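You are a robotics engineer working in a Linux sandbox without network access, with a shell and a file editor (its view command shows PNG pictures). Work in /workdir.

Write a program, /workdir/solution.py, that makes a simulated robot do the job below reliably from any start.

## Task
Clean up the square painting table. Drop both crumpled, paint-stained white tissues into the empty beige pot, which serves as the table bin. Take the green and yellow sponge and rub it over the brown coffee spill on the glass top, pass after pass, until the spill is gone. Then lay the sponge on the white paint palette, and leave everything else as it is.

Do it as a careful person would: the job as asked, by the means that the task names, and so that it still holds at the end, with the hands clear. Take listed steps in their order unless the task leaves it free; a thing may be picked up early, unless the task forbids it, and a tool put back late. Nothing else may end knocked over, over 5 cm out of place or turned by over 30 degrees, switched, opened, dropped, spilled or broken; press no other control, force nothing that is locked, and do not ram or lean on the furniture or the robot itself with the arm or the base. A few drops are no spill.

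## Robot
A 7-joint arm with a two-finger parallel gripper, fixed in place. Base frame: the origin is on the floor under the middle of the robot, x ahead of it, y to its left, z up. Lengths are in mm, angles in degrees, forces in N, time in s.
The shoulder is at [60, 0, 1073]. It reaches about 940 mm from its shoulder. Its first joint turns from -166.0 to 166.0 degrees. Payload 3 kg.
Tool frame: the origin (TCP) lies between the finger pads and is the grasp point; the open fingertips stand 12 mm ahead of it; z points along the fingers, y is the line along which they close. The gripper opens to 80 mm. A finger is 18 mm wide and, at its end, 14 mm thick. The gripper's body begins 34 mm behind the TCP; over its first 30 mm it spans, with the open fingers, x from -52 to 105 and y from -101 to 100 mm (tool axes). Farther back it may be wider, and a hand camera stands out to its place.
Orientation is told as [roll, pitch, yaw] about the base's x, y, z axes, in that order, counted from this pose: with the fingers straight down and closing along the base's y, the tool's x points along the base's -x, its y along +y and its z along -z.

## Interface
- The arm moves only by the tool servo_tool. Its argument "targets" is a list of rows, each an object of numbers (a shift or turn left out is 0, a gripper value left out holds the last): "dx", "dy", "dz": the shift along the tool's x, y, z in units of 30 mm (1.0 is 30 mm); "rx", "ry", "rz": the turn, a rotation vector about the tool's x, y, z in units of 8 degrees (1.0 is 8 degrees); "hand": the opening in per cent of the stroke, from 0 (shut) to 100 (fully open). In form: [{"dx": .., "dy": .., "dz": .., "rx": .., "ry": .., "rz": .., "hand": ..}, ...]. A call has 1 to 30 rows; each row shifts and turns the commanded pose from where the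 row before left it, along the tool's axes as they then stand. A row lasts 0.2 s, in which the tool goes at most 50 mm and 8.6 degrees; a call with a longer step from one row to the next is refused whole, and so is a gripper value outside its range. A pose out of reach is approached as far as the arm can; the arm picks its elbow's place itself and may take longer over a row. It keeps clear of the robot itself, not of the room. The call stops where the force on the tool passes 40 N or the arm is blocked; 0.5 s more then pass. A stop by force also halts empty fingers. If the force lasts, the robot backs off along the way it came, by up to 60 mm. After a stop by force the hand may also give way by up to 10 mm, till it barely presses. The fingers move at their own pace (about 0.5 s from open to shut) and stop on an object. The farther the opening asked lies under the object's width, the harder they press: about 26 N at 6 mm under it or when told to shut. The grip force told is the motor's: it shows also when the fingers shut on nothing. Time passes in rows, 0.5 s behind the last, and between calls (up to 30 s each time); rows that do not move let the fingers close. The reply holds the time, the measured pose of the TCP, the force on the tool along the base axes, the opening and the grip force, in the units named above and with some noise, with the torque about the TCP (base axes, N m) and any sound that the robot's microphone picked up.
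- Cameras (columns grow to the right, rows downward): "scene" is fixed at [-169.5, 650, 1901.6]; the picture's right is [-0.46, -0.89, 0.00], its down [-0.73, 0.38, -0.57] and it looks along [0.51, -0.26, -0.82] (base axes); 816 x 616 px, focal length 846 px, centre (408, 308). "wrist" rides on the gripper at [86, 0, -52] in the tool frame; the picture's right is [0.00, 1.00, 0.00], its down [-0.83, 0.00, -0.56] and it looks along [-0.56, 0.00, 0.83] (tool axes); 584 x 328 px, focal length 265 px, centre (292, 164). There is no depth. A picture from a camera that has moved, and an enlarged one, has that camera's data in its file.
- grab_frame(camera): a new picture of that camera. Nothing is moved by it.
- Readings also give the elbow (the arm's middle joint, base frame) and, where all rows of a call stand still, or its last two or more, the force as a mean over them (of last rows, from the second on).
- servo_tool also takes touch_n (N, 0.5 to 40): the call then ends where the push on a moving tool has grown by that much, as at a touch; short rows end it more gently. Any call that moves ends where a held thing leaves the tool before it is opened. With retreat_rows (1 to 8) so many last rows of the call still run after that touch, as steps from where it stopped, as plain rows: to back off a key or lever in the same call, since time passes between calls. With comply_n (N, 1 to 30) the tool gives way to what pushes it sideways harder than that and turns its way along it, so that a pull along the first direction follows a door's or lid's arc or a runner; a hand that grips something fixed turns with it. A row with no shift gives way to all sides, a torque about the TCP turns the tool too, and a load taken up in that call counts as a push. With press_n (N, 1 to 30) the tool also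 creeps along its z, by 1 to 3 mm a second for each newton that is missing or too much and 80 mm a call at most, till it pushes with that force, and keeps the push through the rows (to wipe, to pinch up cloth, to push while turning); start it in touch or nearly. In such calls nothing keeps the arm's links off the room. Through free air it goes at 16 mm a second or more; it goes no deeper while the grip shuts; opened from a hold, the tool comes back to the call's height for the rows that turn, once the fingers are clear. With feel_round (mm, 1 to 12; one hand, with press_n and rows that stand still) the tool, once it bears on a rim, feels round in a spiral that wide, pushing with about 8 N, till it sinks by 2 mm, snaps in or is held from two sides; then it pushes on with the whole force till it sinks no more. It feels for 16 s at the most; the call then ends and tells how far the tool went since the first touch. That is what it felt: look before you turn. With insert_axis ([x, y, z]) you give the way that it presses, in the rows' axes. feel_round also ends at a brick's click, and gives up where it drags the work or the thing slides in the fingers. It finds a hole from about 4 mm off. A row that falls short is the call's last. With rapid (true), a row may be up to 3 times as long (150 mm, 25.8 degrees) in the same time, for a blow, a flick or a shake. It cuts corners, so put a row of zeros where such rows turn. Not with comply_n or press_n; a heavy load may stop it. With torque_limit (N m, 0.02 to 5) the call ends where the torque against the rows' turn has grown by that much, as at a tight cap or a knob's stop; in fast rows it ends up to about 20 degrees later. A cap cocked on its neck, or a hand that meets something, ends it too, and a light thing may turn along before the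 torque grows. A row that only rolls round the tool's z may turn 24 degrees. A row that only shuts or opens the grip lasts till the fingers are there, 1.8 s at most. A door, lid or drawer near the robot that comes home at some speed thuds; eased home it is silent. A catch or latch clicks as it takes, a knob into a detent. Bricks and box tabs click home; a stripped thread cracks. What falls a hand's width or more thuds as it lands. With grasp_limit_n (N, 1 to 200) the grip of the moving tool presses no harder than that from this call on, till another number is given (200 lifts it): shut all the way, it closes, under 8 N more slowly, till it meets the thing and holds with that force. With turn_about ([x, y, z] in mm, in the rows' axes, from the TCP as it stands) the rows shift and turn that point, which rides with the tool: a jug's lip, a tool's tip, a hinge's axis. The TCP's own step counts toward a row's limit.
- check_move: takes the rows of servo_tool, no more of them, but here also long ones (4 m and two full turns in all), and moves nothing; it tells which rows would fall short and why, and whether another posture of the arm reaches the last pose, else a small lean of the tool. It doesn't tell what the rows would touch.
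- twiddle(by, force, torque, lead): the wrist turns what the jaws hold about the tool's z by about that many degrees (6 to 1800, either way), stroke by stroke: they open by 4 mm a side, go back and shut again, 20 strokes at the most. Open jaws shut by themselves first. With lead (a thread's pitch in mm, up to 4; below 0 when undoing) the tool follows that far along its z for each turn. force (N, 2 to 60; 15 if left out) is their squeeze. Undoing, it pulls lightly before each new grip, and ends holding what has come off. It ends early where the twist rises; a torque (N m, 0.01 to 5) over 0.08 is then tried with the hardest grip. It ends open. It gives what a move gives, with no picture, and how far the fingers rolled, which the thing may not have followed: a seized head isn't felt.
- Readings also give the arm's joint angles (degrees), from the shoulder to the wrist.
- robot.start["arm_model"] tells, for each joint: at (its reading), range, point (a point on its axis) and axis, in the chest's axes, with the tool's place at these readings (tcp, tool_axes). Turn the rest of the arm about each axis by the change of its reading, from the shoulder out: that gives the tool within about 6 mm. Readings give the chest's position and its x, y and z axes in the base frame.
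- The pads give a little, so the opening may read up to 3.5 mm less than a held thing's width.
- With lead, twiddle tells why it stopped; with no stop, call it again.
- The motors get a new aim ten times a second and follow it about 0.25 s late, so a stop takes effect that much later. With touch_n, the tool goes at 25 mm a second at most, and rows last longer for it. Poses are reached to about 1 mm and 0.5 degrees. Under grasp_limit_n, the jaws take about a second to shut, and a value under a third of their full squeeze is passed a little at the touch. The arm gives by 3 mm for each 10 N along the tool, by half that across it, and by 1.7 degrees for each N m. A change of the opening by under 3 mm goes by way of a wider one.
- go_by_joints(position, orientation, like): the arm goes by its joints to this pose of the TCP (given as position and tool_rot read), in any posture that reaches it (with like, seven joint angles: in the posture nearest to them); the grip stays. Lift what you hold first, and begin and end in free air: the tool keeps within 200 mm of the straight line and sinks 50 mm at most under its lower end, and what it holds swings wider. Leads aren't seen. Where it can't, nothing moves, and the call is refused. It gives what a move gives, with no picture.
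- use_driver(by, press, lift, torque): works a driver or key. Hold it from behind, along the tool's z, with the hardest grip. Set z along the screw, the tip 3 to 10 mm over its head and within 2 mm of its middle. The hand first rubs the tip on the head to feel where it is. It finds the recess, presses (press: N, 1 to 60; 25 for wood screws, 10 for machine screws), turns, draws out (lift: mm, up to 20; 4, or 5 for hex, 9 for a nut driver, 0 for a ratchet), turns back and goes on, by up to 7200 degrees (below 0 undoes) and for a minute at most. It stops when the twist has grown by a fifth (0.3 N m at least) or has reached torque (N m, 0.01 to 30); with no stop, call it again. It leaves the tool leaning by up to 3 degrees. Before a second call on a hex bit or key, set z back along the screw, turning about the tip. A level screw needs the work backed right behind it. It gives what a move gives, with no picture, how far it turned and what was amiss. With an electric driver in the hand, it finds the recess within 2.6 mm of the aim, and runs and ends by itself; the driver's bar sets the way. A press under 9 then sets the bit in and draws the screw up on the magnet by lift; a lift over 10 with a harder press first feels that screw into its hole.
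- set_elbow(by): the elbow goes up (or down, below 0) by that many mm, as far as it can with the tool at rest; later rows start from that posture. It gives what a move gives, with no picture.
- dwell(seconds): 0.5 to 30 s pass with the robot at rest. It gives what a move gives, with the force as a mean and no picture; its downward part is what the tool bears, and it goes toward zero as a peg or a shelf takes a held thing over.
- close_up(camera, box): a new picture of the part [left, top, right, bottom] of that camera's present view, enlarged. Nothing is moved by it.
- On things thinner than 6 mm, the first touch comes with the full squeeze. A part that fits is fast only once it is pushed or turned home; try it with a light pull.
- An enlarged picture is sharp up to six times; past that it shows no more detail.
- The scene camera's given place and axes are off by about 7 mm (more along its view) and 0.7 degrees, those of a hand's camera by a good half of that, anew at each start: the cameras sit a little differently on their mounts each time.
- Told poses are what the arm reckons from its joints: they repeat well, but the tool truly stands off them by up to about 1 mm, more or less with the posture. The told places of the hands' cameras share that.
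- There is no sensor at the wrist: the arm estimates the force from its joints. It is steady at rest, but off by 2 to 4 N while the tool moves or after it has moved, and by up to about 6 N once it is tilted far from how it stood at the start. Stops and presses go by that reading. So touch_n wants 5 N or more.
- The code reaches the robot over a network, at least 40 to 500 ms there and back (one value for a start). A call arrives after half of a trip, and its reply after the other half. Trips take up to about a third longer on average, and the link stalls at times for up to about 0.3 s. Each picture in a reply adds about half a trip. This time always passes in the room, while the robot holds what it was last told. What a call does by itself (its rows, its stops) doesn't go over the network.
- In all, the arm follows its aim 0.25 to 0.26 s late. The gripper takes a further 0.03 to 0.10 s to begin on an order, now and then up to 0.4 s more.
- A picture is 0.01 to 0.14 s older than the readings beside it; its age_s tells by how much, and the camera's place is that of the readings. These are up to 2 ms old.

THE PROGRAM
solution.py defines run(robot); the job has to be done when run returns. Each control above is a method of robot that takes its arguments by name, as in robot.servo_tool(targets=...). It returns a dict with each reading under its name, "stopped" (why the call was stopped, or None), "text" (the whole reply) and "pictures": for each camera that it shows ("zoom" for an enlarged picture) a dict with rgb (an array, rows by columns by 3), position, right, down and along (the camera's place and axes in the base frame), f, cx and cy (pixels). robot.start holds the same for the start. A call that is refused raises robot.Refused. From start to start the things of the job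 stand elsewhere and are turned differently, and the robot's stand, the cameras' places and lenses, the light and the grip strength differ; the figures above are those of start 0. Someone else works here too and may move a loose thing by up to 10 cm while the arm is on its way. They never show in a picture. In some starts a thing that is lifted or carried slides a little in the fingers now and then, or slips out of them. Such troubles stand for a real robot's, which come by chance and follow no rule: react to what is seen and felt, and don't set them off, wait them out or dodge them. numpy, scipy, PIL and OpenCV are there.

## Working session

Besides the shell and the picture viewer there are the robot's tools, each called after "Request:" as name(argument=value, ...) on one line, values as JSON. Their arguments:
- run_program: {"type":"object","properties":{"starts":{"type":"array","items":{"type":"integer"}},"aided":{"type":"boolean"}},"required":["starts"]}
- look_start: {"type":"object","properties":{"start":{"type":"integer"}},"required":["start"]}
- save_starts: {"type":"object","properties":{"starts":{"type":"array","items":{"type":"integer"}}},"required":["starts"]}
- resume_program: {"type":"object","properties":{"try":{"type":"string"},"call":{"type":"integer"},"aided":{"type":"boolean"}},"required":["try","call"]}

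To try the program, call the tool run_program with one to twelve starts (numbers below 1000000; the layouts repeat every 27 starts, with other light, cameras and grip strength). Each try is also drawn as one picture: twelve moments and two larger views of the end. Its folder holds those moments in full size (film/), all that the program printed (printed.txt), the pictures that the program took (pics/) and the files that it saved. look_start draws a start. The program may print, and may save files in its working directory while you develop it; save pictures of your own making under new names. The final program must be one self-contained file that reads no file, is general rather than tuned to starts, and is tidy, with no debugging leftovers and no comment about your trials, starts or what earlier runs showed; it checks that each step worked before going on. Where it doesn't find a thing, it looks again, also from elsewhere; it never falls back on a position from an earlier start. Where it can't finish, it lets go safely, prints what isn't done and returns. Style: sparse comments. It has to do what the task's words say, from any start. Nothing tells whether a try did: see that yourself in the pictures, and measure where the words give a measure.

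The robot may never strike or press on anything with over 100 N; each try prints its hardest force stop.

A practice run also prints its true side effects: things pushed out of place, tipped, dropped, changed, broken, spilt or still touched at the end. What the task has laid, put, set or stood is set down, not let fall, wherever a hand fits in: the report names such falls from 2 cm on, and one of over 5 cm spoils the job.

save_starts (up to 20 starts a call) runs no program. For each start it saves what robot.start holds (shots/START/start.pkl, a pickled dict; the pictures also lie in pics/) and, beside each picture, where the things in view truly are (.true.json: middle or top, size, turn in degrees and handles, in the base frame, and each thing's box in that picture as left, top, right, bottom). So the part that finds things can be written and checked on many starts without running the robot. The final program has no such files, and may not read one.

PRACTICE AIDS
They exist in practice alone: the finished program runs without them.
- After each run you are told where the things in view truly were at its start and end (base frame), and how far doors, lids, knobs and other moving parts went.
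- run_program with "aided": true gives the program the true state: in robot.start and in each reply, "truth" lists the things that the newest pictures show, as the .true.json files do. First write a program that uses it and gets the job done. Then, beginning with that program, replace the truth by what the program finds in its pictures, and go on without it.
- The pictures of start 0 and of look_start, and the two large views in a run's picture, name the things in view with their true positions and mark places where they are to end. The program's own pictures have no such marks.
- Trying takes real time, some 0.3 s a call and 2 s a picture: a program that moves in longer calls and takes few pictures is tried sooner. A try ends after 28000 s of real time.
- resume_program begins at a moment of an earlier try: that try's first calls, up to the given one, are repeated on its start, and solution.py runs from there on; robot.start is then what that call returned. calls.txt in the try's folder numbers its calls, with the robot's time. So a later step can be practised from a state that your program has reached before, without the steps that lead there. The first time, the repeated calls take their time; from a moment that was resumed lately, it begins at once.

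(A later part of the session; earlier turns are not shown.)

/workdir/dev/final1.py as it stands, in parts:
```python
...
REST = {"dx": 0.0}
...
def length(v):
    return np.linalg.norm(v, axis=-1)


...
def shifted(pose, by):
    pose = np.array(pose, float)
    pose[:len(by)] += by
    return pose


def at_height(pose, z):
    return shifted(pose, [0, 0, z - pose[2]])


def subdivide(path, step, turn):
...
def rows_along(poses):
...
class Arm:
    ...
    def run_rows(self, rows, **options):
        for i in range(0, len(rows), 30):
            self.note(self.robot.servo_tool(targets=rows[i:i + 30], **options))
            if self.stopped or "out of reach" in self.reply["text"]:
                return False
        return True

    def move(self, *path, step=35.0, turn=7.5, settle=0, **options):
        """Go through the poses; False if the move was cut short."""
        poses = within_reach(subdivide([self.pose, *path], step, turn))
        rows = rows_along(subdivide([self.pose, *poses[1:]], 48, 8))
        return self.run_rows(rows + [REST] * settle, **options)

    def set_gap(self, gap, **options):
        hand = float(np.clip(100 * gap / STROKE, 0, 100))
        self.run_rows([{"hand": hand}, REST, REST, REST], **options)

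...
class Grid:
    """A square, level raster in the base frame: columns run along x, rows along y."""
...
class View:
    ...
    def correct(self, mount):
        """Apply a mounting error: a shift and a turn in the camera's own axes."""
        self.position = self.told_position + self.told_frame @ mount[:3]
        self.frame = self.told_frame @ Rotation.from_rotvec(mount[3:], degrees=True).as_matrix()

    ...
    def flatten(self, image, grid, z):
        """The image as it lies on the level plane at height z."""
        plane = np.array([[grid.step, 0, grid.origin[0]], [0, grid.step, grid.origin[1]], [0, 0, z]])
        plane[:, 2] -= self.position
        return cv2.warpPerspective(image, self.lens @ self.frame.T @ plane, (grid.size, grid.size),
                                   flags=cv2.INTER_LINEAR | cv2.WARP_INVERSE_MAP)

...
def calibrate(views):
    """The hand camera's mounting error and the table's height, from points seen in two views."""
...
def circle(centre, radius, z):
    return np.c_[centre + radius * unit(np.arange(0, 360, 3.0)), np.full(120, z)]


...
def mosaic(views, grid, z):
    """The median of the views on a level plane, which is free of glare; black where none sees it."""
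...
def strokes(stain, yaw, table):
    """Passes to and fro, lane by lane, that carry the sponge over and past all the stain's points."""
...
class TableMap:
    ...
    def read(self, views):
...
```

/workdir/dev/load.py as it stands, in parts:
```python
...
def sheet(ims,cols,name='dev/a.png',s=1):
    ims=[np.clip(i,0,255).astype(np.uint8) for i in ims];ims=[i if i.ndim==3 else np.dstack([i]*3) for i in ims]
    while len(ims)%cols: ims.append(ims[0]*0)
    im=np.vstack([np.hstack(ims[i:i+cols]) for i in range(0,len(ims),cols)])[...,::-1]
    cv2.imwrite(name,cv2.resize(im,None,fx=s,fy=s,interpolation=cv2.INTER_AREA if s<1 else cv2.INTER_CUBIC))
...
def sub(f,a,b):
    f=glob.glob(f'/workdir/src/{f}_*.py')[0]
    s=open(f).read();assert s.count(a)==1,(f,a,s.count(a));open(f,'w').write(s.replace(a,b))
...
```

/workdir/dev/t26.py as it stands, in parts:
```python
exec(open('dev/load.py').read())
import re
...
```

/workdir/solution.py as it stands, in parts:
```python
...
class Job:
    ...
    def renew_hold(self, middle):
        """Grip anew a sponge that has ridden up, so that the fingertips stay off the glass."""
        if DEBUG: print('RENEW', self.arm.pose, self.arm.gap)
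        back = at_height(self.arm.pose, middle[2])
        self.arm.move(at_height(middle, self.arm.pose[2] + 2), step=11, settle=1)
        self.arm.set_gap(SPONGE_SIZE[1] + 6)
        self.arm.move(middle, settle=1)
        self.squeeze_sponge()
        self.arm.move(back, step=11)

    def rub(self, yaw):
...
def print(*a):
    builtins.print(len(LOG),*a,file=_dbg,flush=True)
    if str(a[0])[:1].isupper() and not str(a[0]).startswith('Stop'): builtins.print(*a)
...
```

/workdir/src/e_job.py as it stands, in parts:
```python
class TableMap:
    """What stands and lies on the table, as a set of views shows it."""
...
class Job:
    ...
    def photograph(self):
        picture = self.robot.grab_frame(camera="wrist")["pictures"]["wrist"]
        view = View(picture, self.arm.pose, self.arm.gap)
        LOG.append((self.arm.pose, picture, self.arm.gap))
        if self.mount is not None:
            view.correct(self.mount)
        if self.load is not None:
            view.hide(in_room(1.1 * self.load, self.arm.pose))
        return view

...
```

Request:
run_program(starts=[128,46], aided=true)

```text
start 128: the program ran to its end; ended at 312 s after 161 calls; force stops 0; side effects: none; picture: runs/027_start128/film.png
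truly, at the start (base frame, mm): crumpled tissue middle [623.0, 403.0, 762.0]; brush pot middle [773.0, 402.0, 800.0], turned -63.0 degrees; crumpled tissue middle [633.0, 361.0, 763.0]; sponge middle [485.0, 250.0, 766.0]; used palette middle [525.0, 467.0, 754.0], turned -90.0 degrees; cream paper scrap middle [281.0, 295.0, 750.0], turned -81.0 degrees; chutney cup middle [337.0, 319.0, 771.0], turned -90.0 degrees; bottom tape on the unfinished painting middle [258.0, 475.0, 751.0], turned -90.0 degrees; magenta pencil middle [383.0, 390.0, 780.0], turned 97.0 degrees; right tape on the unfinished painting middle [336.0, 414.0, 750.0], turned 0.0 degrees; steel bowl middle [367.0, 315.0, 766.0], turned -90.0 degrees; lentil doughnut middle [384.0, 341.0, 766.0]; lentil doughnut middle [386.0, 290.0, 767.0]; unfinished bouquet painting middle [341.0, 469.0, 750.0], turned -90.0 degrees
truly, at the end (base frame, mm): crumpled tissue middle [623.0, 403.0, 762.0]; brush pot middle [773.0, 402.0, 800.0], turned -63.0 degrees; crumpled tissue middle [633.0, 361.0, 763.0]; sponge middle [527.0, 476.0, 775.0]; used palette middle [525.0, 467.0, 754.0], turned -90.0 degrees; cream paper scrap middle [281.0, 295.0, 750.0], turned -81.0 degrees; chutney cup middle [337.0, 319.0, 771.0], turned -90.0 degrees; bottom tape on the unfinished painting middle [258.0, 475.0, 751.0], turned -90.0 degrees; magenta pencil middle [383.0, 390.0, 780.0], turned 97.0 degrees; right tape on the unfinished painting middle [336.0, 414.0, 750.0], turned 0.0 degrees; steel bowl middle [367.0, 315.0, 766.0], turned -90.0 degrees; lentil doughnut middle [384.0, 341.0, 766.0]; lentil doughnut middle [386.0, 290.0, 767.0]; unfinished bouquet painting middle [341.0, 469.0, 750.0], turned -90.0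 degrees
RENEW [592.5 239.  767.5  -0.1   0.4  -0.7] 44.8
RENEW [571.3 259.1 763.6   0.3   0.5  -0.9] 45.6
RENEW [583.1 283.1 766.2   0.5   0.8  -0.8] 33.2
RENEW [572.3 244.5 767.5   0.8   1.3  -0.7] 33.2

start 46: the program ran to its end; ended at 263 s after 131 calls; force stops 0; side effects: none; picture: runs/027_start46/film.png
truly, at the start (base frame, mm): crumpled tissue middle [453.0, -573.0, 762.0]; brush pot middle [425.0, -740.0, 800.0], turned 180.0 degrees; crumpled tissue middle [411.0, -583.0, 763.0]; sponge middle [281.0, -439.0, 766.0]; used palette middle [517.0, -475.0, 754.0], turned -180.0 degrees; magenta pencil middle [440.0, -333.0, 780.0], turned 7.0 degrees; chutney cup middle [369.0, -286.0, 771.0], turned 180.0 degrees; bottom tape on the unfinished painting middle [525.0, -207.0, 751.0], turned 180.0 degrees; cream paper scrap middle [345.0, -231.0, 750.0], turned -171.0 degrees; right tape on the unfinished painting middle [464.0, -286.0, 750.0], turned -90.0 degrees; lentil doughnut middle [391.0, -334.0, 766.0]; steel bowl middle [365.0, -317.0, 766.0], turned 180.0 degrees; unfinished bouquet painting middle [519.0, -290.0, 750.0], turned 180.0 degrees; lentil doughnut middle [340.0, -336.0, 767.0]
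truly, at the end (base frame, mm): crumpled tissue middle [453.0, -573.0, 762.0]; brush pot middle [425.0, -740.0, 800.0], turned 180.0 degrees; crumpled tissue middle [411.0, -583.0, 763.0]; sponge middle [525.0, -475.0, 775.0]; used palette middle [517.0, -475.0, 754.0], turned 180.0 degrees; magenta pencil middle [440.0, -333.0, 780.0], turned 7.0 degrees; chutney cup middle [369.0, -286.0, 771.0], turned 180.0 degrees; bottom tape on the unfinished painting middle [525.0, -207.0, 751.0], turned 180.0 degrees; cream paper scrap middle [345.0, -231.0, 750.0], turned -171.0 degrees; right tape on the unfinished painting middle [464.0, -286.0, 750.0], turned -90.0 degrees; lentil doughnut middle [391.0, -334.0, 766.0]; steel bowl middle [365.0, -317.0, 766.0], turned 180.0 degrees; unfinished bouquet painting middle [519.0, -290.0, 750.0], turned 180.0 degrees; lentil doughnut middle [340.0, -336.0, 767.0]
```

```bash
cd /workdir && for r in 128 46; do grep -A28 " wipe" runs/027_start$r/dbg.txt | cut -c1-150; echo; done
```

```text
21 wipe [581.9 267.8] 6348.375 -1
21 sponge [484.9 250.9 775.6   0.    0.    0. ] 33.7 0.0
22   sponge shown 1.0
22   down [-0.1 -0.1  0.2  0.3 -0.2 -0.1] [ 0.5  0.1 -1.7] [ 19.  26.  10. 137. -15.  18.  42.] None
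22   lifted 44.8
22   carried at 56
22   down [ 0.1  0.3  0.5  0.1  0.1 -0.1] [0.3 0.5 0.6] [ 14.  33.  10. 123. -12.  25.  34.] None
22    press 126.1 [581.6, 278.6, 769.7] [0.3, 0.1, -0.8] [0.2, 4.0, 4.3] 44.8 [ 18.  37.   9. 116. -11.  28.  36.] None 
22    press 132.7 [592.5, 239.0, 767.5] [0.4, 0.1, -0.7] [-0.3, 3.3, 5.3] 44.8 [ 15.  36.   9. 118. -10.  27.  32.] None 
22 RENEW [592.5 239.  767.5  -0.1   0.4  -0.7] 44.8
22    press 148.6 [571.3, 259.1, 763.6] [0.5, -0.3, -0.9] [0.3, -0.7, 4.9] 45.6 [ 18.  35.   8. 120. -10.  24.  34.] None 
22 RENEW [571.3 259.1 763.6   0.3   0.5  -0.9] 45.6
22   squeezed 2 35.6 8.9
22    press 167.2 [594.8, 279.9, 767.7] [0.4, -0.4, -0.9] [-0.9, -2.1, 4.1] 33.2 [ 20.  38.   7. 114.  -9.  28.  35.] None 
22    press 173.8 [583.1, 283.1, 766.2] [0.8, -0.5, -0.8] [0.9, 4.6, 4.7] 33.2 [ 21.  37.   7. 116.  -8.  26.  35.] None 
22 RENEW [583.1 283.1 766.2   0.5   0.8  -0.8] 33.2
22   squeezed 2 35.6 9.3
22    press 189.7 [572.3, 244.5, 767.5] [1.3, -0.8, -0.7] [-0.3, 4.1, 6.0] 33.2 [ 18.  34.   7. 122.  -8.  23.  31.] None 
22 RENEW [572.3 244.5 767.5   0.8   1.3  -0.7] 33.2
22   squeezed 2 35.6 8.7
22   rubbed [2.6 8.4 0.  0.6 1.5 0. ] [ 1.1  0.4 -2.4] 33.6 None
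22   carried at 56
29 lay [525.8 475.6 784.6   0.    0.    0.6] 13.5 3.7
29   carried at 56
30   palette 4071 0.84
30   down [ 0.6  0.4 -0.1 -0.   0.3 -0.1] [-0.6  2.1 -2. ] [38. 44.  8. 98. -8. 38. 50.] None
48    cand [633.2 361.6] [124.8  24.2  13.1] 0.72 top 22 open 0.72
48    cand [618.7 407.6] [127.3  26.8  11.8] 0.66 top 24 open 0.49
48 survey 292 [(773.0, 404.0, 40), (648.0, 692.0, 54), (690.0, 555.0, 54), (670.0, 423.0, 37)] (array([526.9, 477.4, 776.6]), 180) False True

21 wipe [ 317.5 -531.3] 5995.127494812012 112
21 sponge [ 280.7 -438.4  775.2    0.     0.    -9.5] 17.9 3.2
22   sponge shown 1.0
22   down [ 0.1  0.3 -0.4 -0.3 -0.1 -0.2] [-0.8  0.1  1.1] [-72.  26.   7. 137. -11.  18. -45.] None
22   lifted 39.2
22   carried at 86
22   down [ 0.1  0.1  0.9  0.2  0.2 -0.4] [-0.5  0.3  2.2] [ -83.   40.   21.  113.  -25.   32. -156.] None
22    press 126.0 [317.7, -533.3, 772.4] [-0.1, 0.3, 111.5] [-2.9, -0.2, 5.1] 38.4 [ -86.   38.   20.  115.  -26.   30. -159.] None 
22    press 132.6 [338.2, -524.6, 771.8] [-0.3, 0.3, 111.6] [1.0, 1.8, 5.5] 38.4 [ -84.   39.   20.  115.  -25.   30. -157.] None 
22    press 139.3 [294.8, -551.9, 771.9] [-0.3, 0.3, 111.6] [1.6, 0.1, 5.2] 38.4 [ -88.   39.   20.  114.  -24.   31. -162.] None 
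22    press 145.9 [323.3, -520.7, 771.8] [-0.1, 0.3, 111.5] [-1.7, -0.8, 5.8] 38.4 [ -84.   37.   20.  117.  -25.   29. -158.] None 
22    press 152.6 [332.1, -537.1, 771.8] [-0.3, 0.2, 111.6] [0.3, 1.6, 6.3] 38.4 [ -84.   40.   20.  113.  -24.   31. -159.] None 
22    press 155.2 [348.9, -530.7, 771.5] [-0.1, 0.2, 111.5] [-1.9, -0.6, 6.5] 38.4 [ -82.   40.   20.  113.  -24.   31. -157.] None 
22   rubbed [-0.6 -0.9 -3.7  0.2 -0.1 -0.4] [-1.9 -0.6  6.5] 38.4 None
22   carried at 56
29 lay [ 524.4 -475.8  784.2    0.     0.   109.3] 13.5 3.7
29   carried at 56
30   palette 3398 0.74
30   down [ 0.9 -0.4  1.6  0.1  0.   0.2] [-1.2  0.5  4.1] [ -65.   46.   21.   98.  -23.   40. -141.] None
48    cand [ 410.9 -582.8] [32.1 23.  12.4] 0.73 top 22 open 0.77
48    cand [ 456.2 -568.8] [41.1 26.8 11.2] 0.70 top 24 open 0.53
48 survey 245 [(426.0, -739.0, 40), (741.0, -598.0, 54), (604.0, -640.0, 54), (472.0, -620.0, 37), (61.0, -426.0, 54)] (array([ 524.6, -474.7,  776.2]
```

```bash
cd /workdir && cat dev/final1.py > solution.py && cat >> solution.py <<'EOF'

def run(robot):
    a=Arm(robot)
    p=a.pose.copy()
    for pre,ramp_,push in ((0,(6,),6),(2.5,(6,),6),(0,(2,4,6),6),(2,(3,5),5),(2,(4,),4)):
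        for g in range(10,19):
            a.set_gap(0,grasp_limit_n=g)
            if a.gap<36.6: break
        a.move(shifted(p,[0,0,32]),step=10,settle=3)
        P=strokes(circle(np.array([581.8,267.7]),45,0)[:,:2],-1,751.7)
        a.move(shifted(P[0],[0,0,32]),step=20,settle=2);f0=a.reply['contact_force'][2]
        a.move(shifted(P[0],[0,0,-pre]),step=5,touch_n=7,settle=1)
        zs=[(round(float(a.pose[2]),1),a.reply['contact_force'][2])]
        for f in ramp_:
            a.run_rows([REST]*6,press_n=f);zs.append((round(float(a.pose[2]),1),a.reply['contact_force'][2]))
        zs.append('|')
        rows=rows_along(subdivide(P,11,5))
        for i in range(0,len(rows),30):
            a.run_rows(rows[i:i+30],press_n=push);zs.append((round(float(a.pose[2]),1),a.reply['contact_force'][2]))
        print(pre,ramp_,push,'free',f0,zs,a.gap,a.stopped)
        a.move(shifted(a.pose,[0,0,32]),step=10)
        a.move(shifted(p,[0,0,30]),step=20,settle=2);a.move(p,step=5,touch_n=7);a.set_gap(80);a.move(p,settle=2)
EOF
```

```text
(no output)
```

Request:
resume_program(try="022_start128", call=177)

```text
start 128: the program ran to its end; ended at 582 s after 88 calls; force stops 0; side effects: none; picture: runs/028_start128/film.png
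truly, at the start (base frame, mm): crumpled tissue middle [623.0, 403.0, 762.0]; brush pot middle [773.0, 402.0, 800.0], turned -63.0 degrees; crumpled tissue middle [633.0, 361.0, 763.0]; sponge middle [485.0, 250.0, 766.0]; used palette middle [525.0, 467.0, 754.0], turned -90.0 degrees; cream paper scrap middle [281.0, 295.0, 750.0], turned -81.0 degrees; chutney cup middle [337.0, 319.0, 771.0], turned -90.0 degrees; bottom tape on the unfinished painting middle [258.0, 475.0, 751.0], turned -90.0 degrees; magenta pencil middle [383.0, 390.0, 780.0], turned 97.0 degrees; right tape on the unfinished painting middle [336.0, 414.0, 750.0], turned 0.0 degrees; steel bowl middle [367.0, 315.0, 766.0], turned -90.0 degrees; lentil doughnut middle [384.0, 341.0, 766.0]; lentil doughnut middle [386.0, 290.0, 767.0]; unfinished bouquet painting middle [341.0, 469.0, 750.0], turned -90.0 degrees
truly, at the end (base frame, mm): brush pot middle [773.0, 402.0, 800.0], turned -63.0 degrees; sponge middle [486.0, 251.0, 766.0]; used palette middle [525.0, 467.0, 754.0], turned -90.0 degrees; lentil doughnut middle [386.0, 290.0, 767.0]; steel bowl middle [367.0, 315.0, 766.0], turned -90.0 degrees; lentil doughnut middle [384.0, 341.0, 766.0]; chutney cup middle [337.0, 319.0, 771.0], turned -90.0 degrees; magenta pencil middle [383.0, 390.0, 780.0], turned 97.0 degrees; bottom tape on the garden painting middle [665.0, 267.0, 751.0], turned -92.0 degrees; cream paper scrap middle [281.0, 295.0, 750.0], turned -81.0 degrees; right tape on the unfinished painting middle [336.0, 414.0, 750.0], turned 0.0 degrees; ribbed glass middle [670.0, 422.0, 821.0], turned -90.0 degrees; garden painting middle [747.0, 257.0, 750.0], turned -90.0 degrees; unfinished bouquet painting middle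 [341.0, 469.0, 750.0], turned -90.0 degrees; right tape on the garden painting middle [746.0, 202.0, 750.0], turned -1.0 degrees; left tape on the garden painting middle [753.0, 312.0, 750.0], turned 0.0 degrees
0 (6,) 6 free -2.2 [(776.7, 0.7), (773.0, 3.4), '|', (770.6, 4.2), (771.0, 5.5), (770.4, 5.6), (770.2, 6.1), (770.6, 6.5)] 32.0 None
2.5 (6,) 6 free -2.0 [(775.8, 1.8), (772.3, 4.7), '|', (770.7, 5.3), (770.0, 5.4), (770.4, 5.3), (770.0, 6.6), (770.7, 6.5)] 32.0 None
0 (2, 4, 6) 6 free -3.3 [(776.2, 0.6), (775.3, 1.4), (773.5, 2.3), (771.3, 4.8), '|', (770.3, 5.4), (769.9, 5.6), (769.9, 5.9), (769.6, 6.3), (769.9, 6.7)] 32.4 None
2 (3, 5) 5 free -1.0 [(775.2, 1.9), (774.5, 2.6), (773.5, 4.5), '|', (772.2, 3.4), (772.1, 2.8), (771.3, 5.6), (770.5, 7.0), (771.8, 3.5)] 32.0 None
2 (4,) 4 free -1.4 [(775.3, 2.4), (773.8, 3.4), '|', (772.6, 3.5), (773.8, 3.1), (772.8, 5.4), (772.0, 4.7), (772.4, 4.1)] 31.6 None
```

```bash
cd /workdir && cat > /tmp/e.py <<'EOF'
exec(open('dev/load.py').read())
sub('e','''        back = at_height(self.arm.pose, middle[2])
''','''        back = np.r_[self.arm.pose[:2], middle[2:]]
''')
sub('e','''        self.arm.move(back, step=11)
''','''        self.arm.move(back, step=11, settle=8)
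''')
EOF
python3 /tmp/e.py && python3 dev/build.py && cp solution.py dev/final2.py && md5sum solution.py && diff dev/final1.py solution.py; cat runs/022_start117/pics/$(ls runs/022_start117/pics | grep json | tail -1); ls runs/022_start117/pics | head -5; ls runs/022_start117/pics | wc -l; cat dev/t26.py
```

```text
unused {'run', '__init__', '_'}
1451 lines; docstrings 70 comments 7
a706e0108dfc71e65c7597e075a5db87  solution.py
1294a1295,1301
>     def squeeze_sponge(self):
>         """Tighten the grip step by step; how far the foam gives tells how firmly it is held."""
>         for extra in range(9):
>             self.arm.set_gap(0, grasp_limit_n=SOFT_GRIP + extra)
>             if self.arm.gap < 0.61 * SPONGE_SIZE[1]:
>                 break
> 
1314c1321
<                 self.arm.set_gap(0, grasp_limit_n=SOFT_GRIP)
---
>                 self.squeeze_sponge()
1318a1326,1334
>     def renew_hold(self, middle):
>         """Grip anew a sponge that has ridden up, so that the fingertips stay off the glass."""
>         back = np.r_[self.arm.pose[:2], middle[2:]]
>         self.arm.move(at_height(middle, self.arm.pose[2] + 2), step=11, settle=1)
>         self.arm.set_gap(SPONGE_SIZE[1] + 6)
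>         self.arm.move(middle, settle=1)
>         self.squeeze_sponge()
>         self.arm.move(back, step=11, settle=8)
> 
1325,1327c1341,1345
<         if not self.holding():
<             return False
<         done = self.arm.run_rows([REST] * 8 + rows_along(subdivide(passes, 11, 5)), press_n=WIPE_PUSH)
---
>         rows, done = [REST] * 8 + rows_along(subdivide(passes, 11, 5)), True
>         while rows and done and self.holding():
>             done, rows = self.arm.run_rows(rows[:30], press_n=WIPE_PUSH), rows[30:]
>             if self.holding() and self.arm.pose[2] < passes[0, 2] - 8:
>                 self.renew_hold((passes.min(0) + passes.max(0)) / 2)
{"position": [891.3, 400.2, 1106.2], "right": [0.4821, -0.8761, -0.0027], "down": [-0.8739, -0.4811, 0.0693], "along": [-0.062, -0.031, -0.9975], "f": 265.2, "cx": 292.0, "cy": 164.0, "age_s": 0.02}000_scene.json
000_scene.png
000_wrist.json
000_wrist.png
002_wrist.json
264
exec(open('dev/load.py').read())
import re
ims=[]
for r in sys.argv[1:]:
    V,L,S,G0,z=logged(r);txt=open(f'runs/{r}/dbg.txt').read()
    n=int(re.findall(r'(\d+) +pot change',txt)[-1])
    c=np.array(re.search(r'wipe \[(.*?)\]',txt)[1].split(),float);G=Grid(c,85,0.85)
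    a,b,_=S[-1]
    ims.append(np.hstack([cv2.resize(L[n-1][1]['rgb'][80:200,232:352],(G.size,G.size)),mosaic([v for v in V[a:b] if length(v.position[:2]-c)<260],G,z-3)[::-1]]))
    print(r,'room',re.findall(r'pinch \[.*?\] (\S+)',txt),'gap',re.findall(r'lifted (\S+)',txt),'chg',re.findall(r'change (\S+)',txt),'again',re.findall(r'again (\S+)',txt),'shown',re.findall(r'shown (\S+)',txt),'pal',re.findall(r'palette \d+ (\S+)',txt),'h',re.findall(r'carried at (\S+)',txt)[2:],'touch',txt.count('touch'))
sheet(ims,4)
```

Request:
run_program(starts=[155,144,149,151,150,154,135,136,141,146,148,160])

```text
start 155: the program ran to its end; ended at 488 s after 248 calls; force stops 0; side effects: none; picture: runs/029_start155/film.png
truly, at the start (base frame, mm): crumpled tissue middle [623.0, 403.0, 762.0]; brush pot middle [773.0, 402.0, 800.0], turned -63.0 degrees; crumpled tissue middle [633.0, 361.0, 763.0]; sponge middle [485.0, 250.0, 766.0]; used palette middle [525.0, 467.0, 754.0], turned -90.0 degrees; magenta pencil middle [383.0, 390.0, 780.0], turned 97.0 degrees; unfinished bouquet painting middle [340.0, 469.0, 750.0], turned -90.0 degrees; right tape on the unfinished painting middle [336.0, 414.0, 750.0], turned 0.0 degrees; bottom tape on the unfinished painting middle [257.0, 475.0, 751.0], turned -90.0 degrees; left tape on the unfinished painting middle [347.0, 525.0, 750.0], turned 0.0 degrees; chutney cup middle [336.0, 319.0, 771.0], turned -90.0 degrees; lentil doughnut middle [384.0, 341.0, 766.0]; right tape on the finished painting middle [343.0, 564.0, 750.0], turned 1.0 degrees; top tape on the unfinished painting middle [423.0, 471.0, 751.0], turned -90.0 degrees; steel bowl middle [367.0, 315.0, 766.0], turned -90.0 degrees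; lentil doughnut middle [386.0, 290.0, 767.0]
truly, at the end (base frame, mm): brush pot middle [773.0, 402.0, 800.0], turned -63.0 degrees; sponge middle [526.0, 474.0, 775.0]; used palette middle [525.0, 467.0, 754.0], turned -90.0 degrees; magenta pencil middle [383.0, 390.0, 780.0], turned 97.0 degrees; unfinished bouquet painting middle [340.0, 469.0, 750.0], turned -90.0 degrees; right tape on the unfinished painting middle [336.0, 414.0, 750.0], turned 0.0 degrees; bottom tape on the unfinished painting middle [257.0, 475.0, 751.0], turned -90.0 degrees; left tape on the unfinished painting middle [347.0, 525.0, 750.0], turned 0.0 degrees; chutney cup middle [336.0, 319.0, 771.0], turned -90.0 degrees; lentil doughnut middle [384.0, 341.0, 766.0]; right tape on the finished painting middle [343.0, 564.0, 750.0], turned 1.0 degrees; top tape on the unfinished painting middle [423.0, 471.0, 751.0], turned -90.0 degrees; steel bowl middle [367.0, 315.0, 766.0], turned -90.0 degrees; lentil doughnut middle [386.0, 290.0, 767.0]; bottom tape on the finished painting middle [265.0, 612.0, 751.0], turned -87.0 degrees; finished bouquet painting middle [345.0, 620.0, 750.0], turned -88.0 degrees

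start 144: the program ran to its end; ended at 679 s after 374 calls; force stops 0; side effects: none; picture: runs/029_start144/film.png
truly, at the start (base frame, mm): crumpled tissue middle [700.0, 401.0, 762.0]; brush pot middle [779.0, 385.0, 800.0], turned 178.0 degrees; crumpled tissue middle [583.0, 361.0, 763.0]; sponge middle [435.0, 250.0, 766.0]; used palette middle [475.0, 467.0, 754.0], turned -90.0 degrees; magenta pencil middle [333.0, 390.0, 780.0], turned 97.0 degrees; chutney cup middle [286.0, 319.0, 771.0], turned -90.0 degrees; lentil doughnut middle [336.0, 290.0, 767.0]; lentil doughnut middle [334.0, 341.0, 766.0]; steel bowl middle [317.0, 315.0, 766.0], turned -90.0 degrees; cream paper scrap middle [231.0, 295.0, 750.0], turned -81.0 degrees; right tape on the unfinished painting middle [286.0, 414.0, 750.0], turned 0.0 degrees; unfinished bouquet painting middle [290.0, 469.0, 750.0], turned -90.0 degrees; top tape on the unfinished painting middle [373.0, 471.0, 751.0], turned -90.0 degrees; bottom tape on the unfinished painting middle [207.0, 475.0, 751.0], turned -90.0 degrees
truly, at the end (base frame, mm): crumpled tissue middle [766.0, 373.0, 768.0]; brush pot middle [777.0, 384.0, 800.0], turned -179.0 degrees; sponge middle [476.0, 474.0, 775.0]; used palette middle [475.0, 467.0, 754.0], turned -90.0 degrees; magenta pencil middle [333.0, 390.0, 780.0], turned 97.0 degrees; chutney cup middle [286.0, 319.0, 771.0], turned -90.0 degrees; lentil doughnut middle [336.0, 290.0, 767.0]; lentil doughnut middle [334.0, 341.0, 766.0]; steel bowl middle [317.0, 315.0, 766.0], turned -90.0 degrees; cream paper scrap middle [231.0, 295.0, 750.0], turned -81.0 degrees; right tape on the unfinished painting middle [286.0, 414.0, 750.0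], turned 0.0 degrees; unfinished bouquet painting middle [290.0, 469.0, 750.0], turned -90.0 degrees; top tape on the unfinished painting middle [373.0, 471.0, 751.0], turned -90.0 degrees; bottom tape on the unfinished painting middle [207.0, 475.0, 751.0], turned -90.0 degrees
truly, parts that move: greeting card cover turns from 0 (shut) to 178 (open) degrees: 36 at the start, 36 to 36 on the way, 36 at the end

start 149: the program ran to its end; ended at 934 s after 390 calls; force stops 0; side effects: none; picture: runs/029_start149/film.png
truly, at the start (base frame, mm): crumpled tissue middle [711.0, 512.0, 762.0]; brush pot middle [740.0, 425.0, 800.0], turned -90.0 degrees; crumpled tissue middle [583.0, 411.0, 763.0]; sponge middle [452.0, 305.0, 766.0]; used palette middle [475.0, 517.0, 754.0], turned -90.0 degrees; chutney cup middle [287.0, 369.0, 771.0], turned -90.0 degrees; magenta pencil middle [333.0, 440.0, 780.0], turned 97.0 degrees; cream paper scrap middle [231.0, 345.0, 750.0], turned -81.0 degrees; lentil doughnut middle [334.0, 391.0, 766.0]; bottom tape on the unfinished painting middle [208.0, 525.0, 751.0], turned -90.0 degrees; right tape on the unfinished painting middle [286.0, 464.0, 750.0], turned 0.0 degrees; steel bowl middle [317.0, 365.0, 766.0], turned -90.0 degrees; lentil doughnut middle [336.0, 340.0, 767.0]; unfinished bouquet painting middle [291.0, 519.0, 750.0], turned -90.0 degrees; left tape on the unfinished painting middle [297.0, 575.0, 750.0], turned 0.0 degrees; top tape on the unfinished painting middle [373.0, 521.0, 751.0], turned -90.0 degrees
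truly, at the end (base frame, mm): brush pot middle [739.0, 425.0, 800.0], turned -88.0 degrees; sponge middle [477.0, 524.0, 775.0]; used palette middle [475.0, 517.0, 754.0], turned -90.0 degrees; chutney cup middle [287.0, 369.0, 771.0], turned -90.0 degrees; magenta pencil middle [333.0, 440.0, 780.0], turned 97.0 degrees; cream paper scrap middle [231.0, 345.0, 750.0], turned -81.0 degrees; lentil doughnut middle [334.0, 391.0, 766.0]; bottom tape on the unfinished painting middle [208.0, 525.0, 751.0], turned -90.0 degrees; right tape on the unfinished painting middle [286.0, 464.0, 750.0], turned 0.0 degrees; steel bowl middle [317.0, 365.0, 766.0], turned -90.0 degrees; lentil doughnut middle [336.0, 340.0, 767.0]; unfinished bouquet painting middle [291.0, 519.0, 750.0], turned -90.0 degrees; left tape on the unfinished painting middle [297.0, 575.0, 750.0], turned 0.0 degrees; top tape on the unfinished painting middle [373.0, 521.0, 751.0], turned -90.0 degrees; right tape on the finished painting middle [294.0, 614.0, 750.0], turned 1.0 degrees; bottom tape on the finished painting middle [216.0, 662.0, 751.0], turned -87.0 degrees

start 151: the program ran to its end; ended at 769 s after 355 calls; force stops 0; side effects: none; picture: runs/029_start151/film.png
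truly, at the start (base frame, mm): crumpled tissue middle [692.0, 428.0, 762.0]; brush pot middle [773.0, 421.0, 800.0], turned 93.0 degrees; crumpled tissue middle [583.0, 411.0, 763.0]; sponge middle [435.0, 300.0, 766.0]; used palette middle [475.0, 517.0, 754.0], turned -90.0 degrees; magenta pencil middle [333.0, 440.0, 780.0], turned 97.0 degrees; chutney cup middle [286.0, 369.0, 771.0], turned -90.0 degrees; lentil doughnut middle [334.0, 391.0, 766.0]; lentil doughnut middle [336.0, 340.0, 767.0]; steel bowl middle [317.0, 365.0, 766.0], turned -90.0 degrees; right tape on the unfinished painting middle [286.0, 464.0, 750.0], turned 0.0 degrees; cream paper scrap middle [231.0, 345.0, 750.0], turned -81.0 degrees; unfinished bouquet painting middle [290.0, 519.0, 750.0], turned -90.0 degrees; top tape on the unfinished painting middle [373.0, 521.0, 751.0], turned -90.0 degrees; bottom tape on the unfinished painting middle [207.0, 525.0, 751.0], turned -90.0 degrees; left tape on the unfinished painting middle [297.0, 575.0, 750.0], turned 0.0 degrees
truly, at the end (base frame, mm): crumpled tissue middle [757.0, 419.0, 770.0]; brush pot middle [773.0, 423.0, 800.0], turned 87.0 degrees; crumpled tissue middle [783.0, 437.0, 769.0]; sponge middle [476.0, 526.0, 775.0]; used palette middle [475.0, 517.0, 754.0], turned -90.0 degrees; magenta pencil middle [333.0, 440.0, 780.0], turned 97.0 degrees; chutney cup middle [286.0, 369.0, 771.0], turned -90.0 degrees; lentil doughnut middle [334.0, 391.0, 766.0]; lentil doughnut middle [336.0, 340.0, 767.0]; steel bowl middle [317.0, 365.0, 766.0], turned -90.0 degrees; right tape on the unfinished painting middle [286.0, 464.0, 750.0], turned 0.0 degrees; cream paper scrap middle [231.0, 345.0, 750.0], turned -81.0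 degrees; unfinished bouquet painting middle [290.0, 519.0, 750.0], turned -90.0 degrees; top tape on the unfinished painting middle [373.0, 521.0, 751.0], turned -90.0 degrees; bottom tape on the unfinished painting middle [207.0, 525.0, 751.0], turned -90.0 degrees; left tape on the unfinished painting middle [297.0, 575.0, 750.0], turned 0.0 degrees
truly, parts that move: greeting card cover turns from 0 (shut) to 178 (open) degrees: 36 at the start, 36 to 36 on the way, 36 at the end

start 150: the program ran to its end; ended at 585 s after 246 calls; force stops 0; side effects: none; picture: runs/029_start150/film.png
truly, at the start (base frame, mm): crumpled tissue middle [573.0, 503.0, 762.0]; brush pot middle [800.0, 468.0, 800.0], turned -5.0 degrees; crumpled tissue middle [583.0, 461.0, 763.0]; sponge middle [435.0, 350.0, 766.0]; used palette middle [475.0, 567.0, 754.0], turned -90.0 degrees
truly, at the end (base frame, mm): brush pot middle [800.0, 468.0, 800.0], turned -5.0 degrees; sponge middle [476.0, 574.0, 775.0]; used palette middle [475.0, 567.0, 754.0], turned -90.0 degrees

start 154: the program ran to its end; ended at 554 s after 254 calls; force stops 0; side effects: none; picture: runs/029_start154/film.png
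truly, at the start (base frame, mm): crumpled tissue middle [453.0, -573.0, 762.0]; brush pot middle [425.0, -740.0, 800.0], turned 180.0 degrees; crumpled tissue middle [411.0, -583.0, 763.0]; sponge middle [281.0, -439.0, 766.0]; used palette middle [517.0, -475.0, 754.0], turned -180.0 degrees; lentil doughnut middle [340.0, -336.0, 767.0]; steel bowl middle [365.0, -317.0, 766.0], turned 180.0 degrees; chutney cup middle [369.0, -286.0, 771.0], turned 180.0 degrees; lentil doughnut middle [391.0, -334.0, 766.0]; bottom tape on the garden painting middle [317.0, -615.0, 751.0], turned 178.0 degrees
truly, at the end (base frame, mm): brush pot middle [425.0, -740.0, 800.0], turned -180.0 degrees; sponge middle [522.0, -477.0, 775.0]; used palette middle [517.0, -475.0, 754.0], turned -180.0 degrees; lentil doughnut middle [340.0, -336.0, 767.0]; steel bowl middle [365.0, -317.0, 766.0], turned 180.0 degrees; chutney cup middle [369.0, -286.0, 771.0], turned 180.0 degrees; lentil doughnut middle [391.0, -334.0, 766.0]; bottom tape on the garden painting middle [317.0, -615.0, 751.0], turned 178.0 degrees

start 135: the program ran to its end; ended at 574 s after 258 calls; force stops 0; side effects: none; picture: runs/029_start135/film.png
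truly, at the start (base frame, mm): crumpled tissue middle [523.0, 503.0, 762.0]; brush pot middle [674.0, 504.0, 800.0], turned -150.0 degrees; crumpled tissue middle [533.0, 461.0, 763.0]; sponge middle [385.0, 350.0, 766.0]; used palette middle [425.0, 567.0, 754.0], turned -90.0 degrees; lentil doughnut middle [286.0, 390.0, 767.0]; ribbed glass middle [570.0, 522.0, 821.0], turned -90.0 degrees; magenta pencil middle [283.0, 490.0, 780.0], turned 97.0 degrees; bottom tape on the garden painting middle [565.0, 367.0, 751.0], turned -92.0 degrees; lentil doughnut middle [284.0, 441.0, 766.0]; steel bowl middle [267.0, 415.0, 766.0], turned -90.0 degrees; chutney cup middle [236.0, 419.0, 771.0], turned -90.0 degrees; garden painting middle [647.0, 357.0, 750.0], turned -90.0 degrees; right tape on the garden painting middle [646.0, 303.0, 750.0], turned 0.0 degrees; left tape on the garden painting middle [653.0, 412.0, 750.0], turned 0.0 degrees
truly, at the end (base frame, mm): crumpled tissue middle [679.0, 518.0, 769.0]; brush pot middle [674.0, 504.0, 800.0], turned -150.0 degrees; sponge middle [427.0, 575.0, 775.0]; used palette middle [425.0, 567.0, 754.0], turned -90.0 degrees; lentil doughnut middle [286.0, 390.0, 767.0]; ribbed glass middle [570.0, 522.0, 821.0], turned -90.0 degrees; magenta pencil middle [283.0, 490.0, 780.0], turned 97.0 degrees; lentil doughnut middle [284.0, 441.0, 766.0]; bottom tape on the garden painting middle [565.0, 367.0, 751.0], turned -92.0 degrees; steel bowl middle [267.0, 415.0, 766.0], turned -90.0 degrees; chutney cup middle [236.0, 419.0, 771.0], turned -90.0 degrees; garden painting middle [647.0, 357.0, 750.0], turned -90.0 degrees; right tape on the garden painting middle [646.0, 303.0, 750.0], turned 0.0 degrees
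truly, parts that move: greeting card cover turns from 0 (shut) to 178 (open) degrees: 36 at the start, 36 to 36 on the way, 36 at the end

start 136: the program ran to its end; ended at 498 s after 261 calls; force stops 0; side effects: none; picture: runs/029_start136/film.png
truly, at the start (base frame, mm): crumpled tissue middle [573.0, 403.0, 762.0]; brush pot middle [757.0, 384.0, 800.0], turned 13.0 degrees; crumpled tissue middle [583.0, 361.0, 763.0]; sponge middle [435.0, 250.0, 766.0]; used palette middle [475.0, 467.0, 754.0], turned -90.0 degrees
truly, at the end (base frame, mm): brush pot middle [757.0, 384.0, 800.0], turned 13.0 degrees; sponge middle [477.0, 475.0, 775.0]; used palette middle [475.0, 467.0, 754.0], turned -90.0 degrees

start 141: the program ran to its end; ended at 499 s after 239 calls; force stops 0; side effects: none; picture: runs/029_start141/film.png
truly, at the start (base frame, mm): crumpled tissue middle [623.0, 453.0, 762.0]; brush pot middle [807.0, 427.0, 800.0], turned 3.0 degrees; crumpled tissue middle [633.0, 411.0, 763.0]; sponge middle [485.0, 300.0, 766.0]; used palette middle [525.0, 517.0, 754.0], turned -90.0 degrees; lentil doughnut middle [386.0, 340.0, 767.0]; chutney cup middle [337.0, 369.0, 771.0], turned -90.0 degrees; steel bowl middle [367.0, 365.0, 766.0], turned -90.0 degrees; lentil doughnut middle [384.0, 391.0, 766.0]; magenta pencil middle [383.0, 440.0, 780.0], turned 97.0 degrees; cream paper scrap middle [281.0, 345.0, 750.0], turned -81.0 degrees; right tape on the unfinished painting middle [336.0, 464.0, 750.0], turned 0.0 degrees
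truly, at the end (base frame, mm): crumpled tissue middle [811.0, 438.0, 769.0]; brush pot middle [807.0, 427.0, 800.0], turned 3.0 degrees; sponge middle [527.0, 525.0, 775.0]; used palette middle [525.0, 517.0, 754.0], turned -90.0 degrees; lentil doughnut middle [386.0, 340.0, 767.0]; chutney cup middle [337.0, 369.0, 771.0], turned -90.0 degrees; steel bowl middle [367.0, 365.0, 766.0], turned -90.0 degrees; lentil doughnut middle [384.0, 391.0, 766.0]; magenta pencil middle [383.0, 440.0, 780.0], turned 97.0 degrees; cream paper scrap middle [281.0, 345.0, 750.0], turned -81.0 degrees; right tape on the unfinished painting middle [336.0, 464.0, 750.0], turned 0.0 degrees

start 146: the program ran to its end; ended at 472 s after 250 calls; force stops 0; side effects: none; picture: runs/029_start146/film.png
truly, at the start (base frame, mm): crumpled tissue middle [523.0, 503.0, 762.0]; brush pot middle [727.0, 491.0, 800.0], turned 82.0 degrees; crumpled tissue middle [533.0, 461.0, 763.0]; sponge middle [385.0, 350.0, 766.0]; used palette middle [425.0, 567.0, 754.0], turned -90.0 degrees; cream paper scrap middle [181.0, 395.0, 750.0], turned -81.0 degrees; chutney cup middle [237.0, 419.0, 771.0], turned -90.0 degrees; bottom tape on the unfinished painting middle [158.0, 575.0, 751.0], turned -90.0 degrees; magenta pencil middle [283.0, 490.0, 780.0], turned 97.0 degrees; right tape on the unfinished painting middle [236.0, 514.0, 750.0], turned 0.0 degrees; steel bowl middle [267.0, 415.0, 766.0], turned -90.0 degrees; lentil doughnut middle [284.0, 441.0, 766.0]; lentil doughnut middle [286.0, 390.0, 767.0]; unfinished bouquet painting middle [241.0, 569.0, 750.0], turned -90.0 degrees; left tape on the unfinished painting middle [247.0, 625.0, 750.0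], turned 0.0 degrees
truly, at the end (base frame, mm): crumpled tissue middle [719.0, 475.0, 770.0]; brush pot middle [727.0, 491.0, 800.0], turned 82.0 degrees; sponge middle [426.0, 573.0, 775.0]; used palette middle [425.0, 567.0, 754.0], turned -90.0 degrees; cream paper scrap middle [181.0, 395.0, 750.0], turned -81.0 degrees; chutney cup middle [237.0, 419.0, 771.0], turned -90.0 degrees; bottom tape on the unfinished painting middle [158.0, 575.0, 751.0], turned -90.0 degrees; magenta pencil middle [283.0, 490.0, 780.0], turned 97.0 degrees; right tape on the unfinished painting middle [236.0, 514.0, 750.0], turned 0.0 degrees; steel bowl middle [267.0, 415.0, 766.0], turned -90.0 degrees; lentil doughnut middle [284.0, 441.0, 766.0]; lentil doughnut middle [286.0, 390.0, 767.0]; unfinished bouquet painting middle [241.0, 569.0, 750.0], turned -90.0 degrees; left tape on the unfinished painting middle [247.0, 625.0, 750.0], turned 0.0 degrees
truly, parts that move: greeting card cover turns from 0 (shut) to 178 (open) degrees: 36 at the start, 36 to 36 on the way, 36 at the end

start 148: the program ran to its end; ended at 454 s after 238 calls; force stops 0; side effects: none; picture: runs/029_start148/film.png
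truly, at the start (base frame, mm): crumpled tissue middle [623.0, 503.0, 762.0]; brush pot middle [777.0, 505.0, 800.0], turned 107.0 degrees; crumpled tissue middle [633.0, 461.0, 763.0]; sponge middle [485.0, 350.0, 766.0]; used palette middle [525.0, 567.0, 754.0], turned -90.0 degrees; lentil doughnut middle [386.0, 390.0, 767.0]
truly, at the end (base frame, mm): brush pot middle [777.0, 505.0, 800.0], turned 107.0 degrees; sponge middle [526.0, 576.0, 775.0]; used palette middle [525.0, 567.0, 754.0], turned -90.0 degrees; lentil doughnut middle [386.0, 390.0, 767.0]

start 160: the program ran to its end; ended at 513 s after 258 calls; force stops 0; side effects: none; picture: runs/029_start160/film.png
truly, at the start (base frame, mm): crumpled tissue middle [573.0, 453.0, 762.0]; brush pot middle [720.0, 438.0, 800.0], turned -3.0 degrees; crumpled tissue middle [583.0, 411.0, 763.0]; sponge middle [435.0, 300.0, 766.0]; used palette middle [475.0, 517.0, 754.0], turned -90.0 degrees
truly, at the end (base frame, mm): brush pot middle [720.0, 438.0, 800.0], turned -3.0 degrees; sponge middle [476.0, 526.0, 775.0]; used palette middle [475.0, 517.0, 754.0], turned -90.0 degrees
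truly, parts that move: greeting card cover turns from 0 (shut) to 178 (open) degrees: 36 at the start, 36 to 36 on the way, 36 at the end
```

```bash
cd /workdir && cat runs/029_*/printed.txt | wc -c && cat > dev/t27.py <<'EOF'
exec(open('dev/load.py').read())
DEBUG=False
from multiprocessing import Pool
def one(r):
    V=[]
    for f in sorted(glob.glob(f'runs/{r}/pics/*_wrist.png'),key=lambda f:int(f.split('/')[-1].split('_')[0]))[1:]:
        p=json.load(open(f[:-3]+'json'));p['rgb']=cv2.imread(f)[...,::-1];V.append(View(p))
    mount,z=calibrate(V[:21])
    for v in V: v.correct(mount)
    G0=Grid(np.mean([v.position[:2] for v in V[:21]],0),390,1.5)
    import copy as cp
    m=TableMap(G0,z,[cp.deepcopy(v) for v in V[:21]]);c=m.spill.mean(0);G=Grid(c,85,0.8)
    pot=m.pot.centre
    pv=[v for v in V if length(v.position[:2]-pot)<25 and v.position[2]>z+300][-1]
    a=pv.flatten(pv.rgb,Grid(pot,51,0.48),z+45)[::-1][:G.size,:G.size]
    a=cv2.resize(np.uint8(255*(a/255.)**0.7),(G.size,G.size));cv2.putText(a,r[9:],(3,18),0,0.6,(0,255,255),2)
    ms=[mosaic([v for v in S if length(v.position[:2]-c)<260],G,z-3)[::-1] for S in (V[:21],V[-18:])]
    return np.hstack([a,*ms]),len(V)
with Pool(4) as P: R=P.map(one,sys.argv[1:])
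print([n for _,n in R]);sheet([i for i,_ in R],2)
EOF
OMP_NUM_THREADS=1 timeout 550 python3 dev/t27.py $(ls runs | grep ^029_)
```

```text
0
[92, 92, 92, 130, 92, 92, 150, 92, 130, 92, 92, 92]
```

View /workdir/dev/a.png

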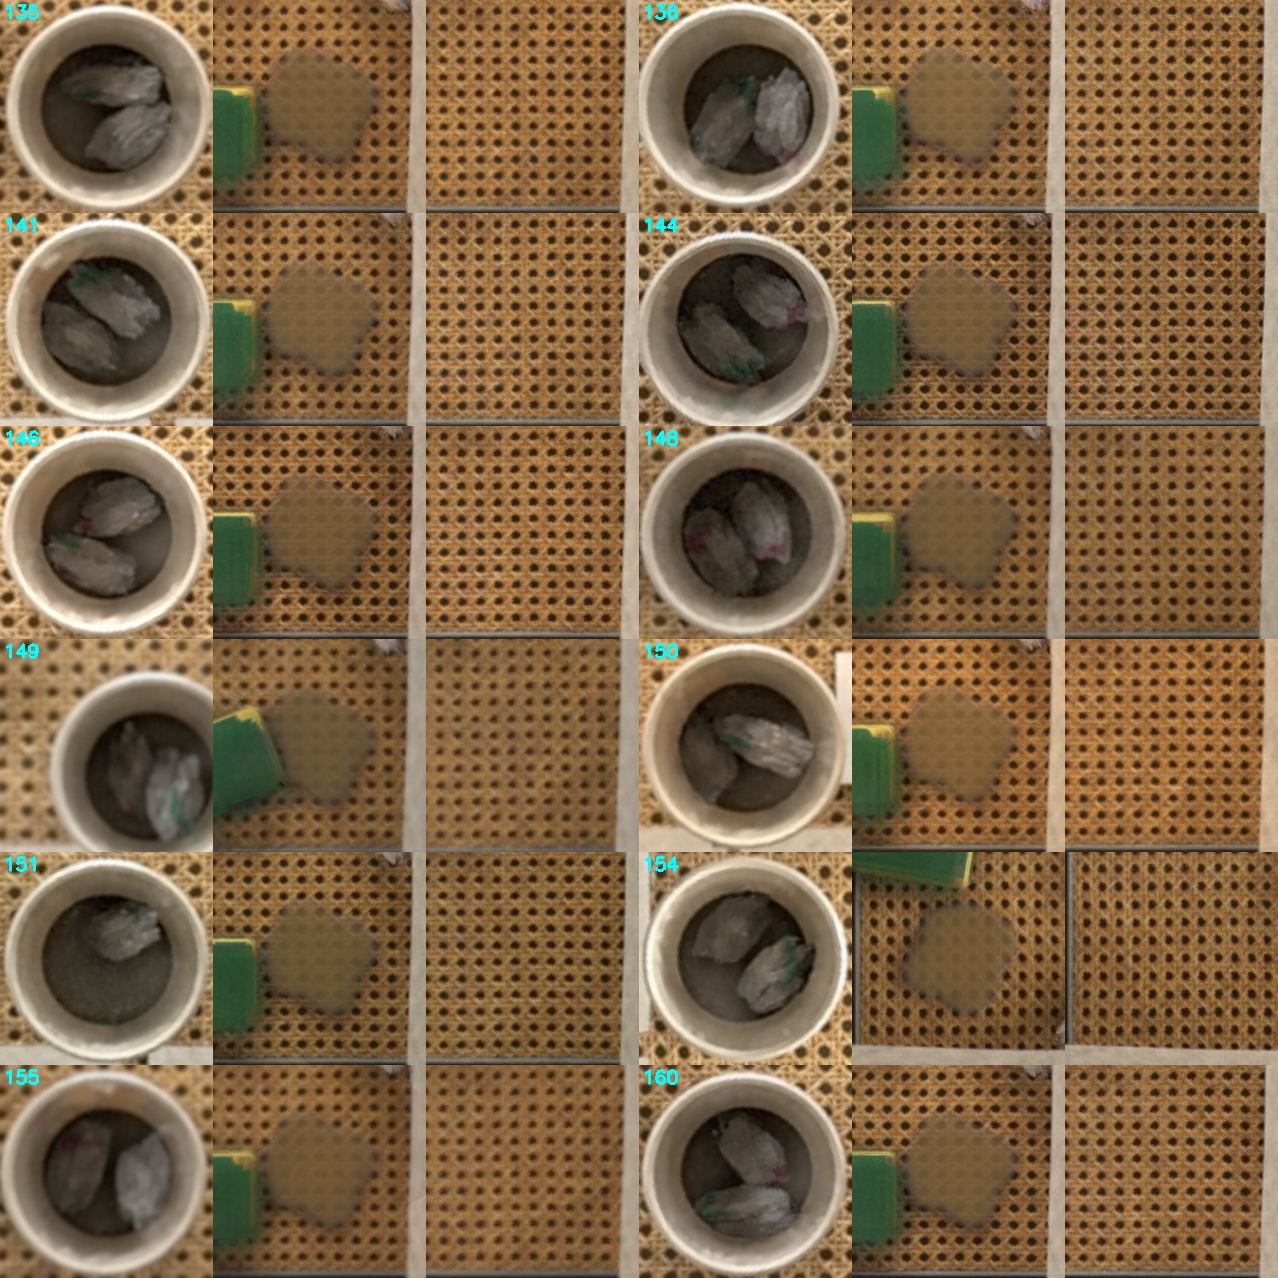

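```bash
cd /workdir && cat > /tmp/t.py <<'EOF'
exec(open('dev/load.py').read())
DEBUG=False
r='029_start149';V=[];N=[]
for f in sorted(glob.glob(f'runs/{r}/pics/*_wrist.png'),key=lambda f:int(f.split('/')[-1].split('_')[0]))[1:]:
    p=json.load(open(f[:-3]+'json'));p['rgb']=cv2.imread(f)[...,::-1];V.append(View(p));N.append(f.split('/')[-1])
calls=[l.split() for l in open(f'runs/{r}/calls.txt') if l[0].isdigit()]
g=[c for c in calls if c[3]=='grab_frame']
low=[i for i,v in enumerate(V) if v.position[2]<1020 and i<122]
for i in low: print(i,N[i],V[i].position,g[i][:2])
ims=[]
for i in low:
    a=V[i].rgb.copy();cv2.putText(a,str(i),(5,25),0,0.9,(0,255,255),2);ims.append(a)
sheet(ims,3,s=0.7)
i=[i for i in low if 55<i<75][0]
for c in calls[int(g[i][0])-2:int(g[i+1][0])]: print(*c)
EOF
python3 /tmp/t.py
```

```text
22 061_wrist.png [531.  293.6 845.8] ['48', '120.6']
23 072_wrist.png [654.5 389.9 975. ] ['56', '145.7']
43 126_wrist.png [814.3 367.  967.6] ['101', '256.8']
63 184_wrist.png [796.8 460.9 899. ] ['153', '372.9']
83 240_wrist.png [797.3 463.4 891.6] ['204', '487.3']
84 249_wrist.png [829.8 387.2 994.3] ['212', '512.0']
104 300_wrist.png [837.3 354.4 968.1] ['260', '612.6']
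152 372.5 s servo_tool
153 372.9 s grab_frame
154 375.3 s servo_tool
155 376.6 s servo_tool
156 379.8 s servo_tool
157 382.4 s servo_tool
158 389.0 s servo_tool
159 392.0 s servo_tool
160 393.6 s servo_tool
161 395.9 s servo_tool
162 400.9 s servo_tool
163 402.3 s set_elbow
164 402.8 s grab_frame
```

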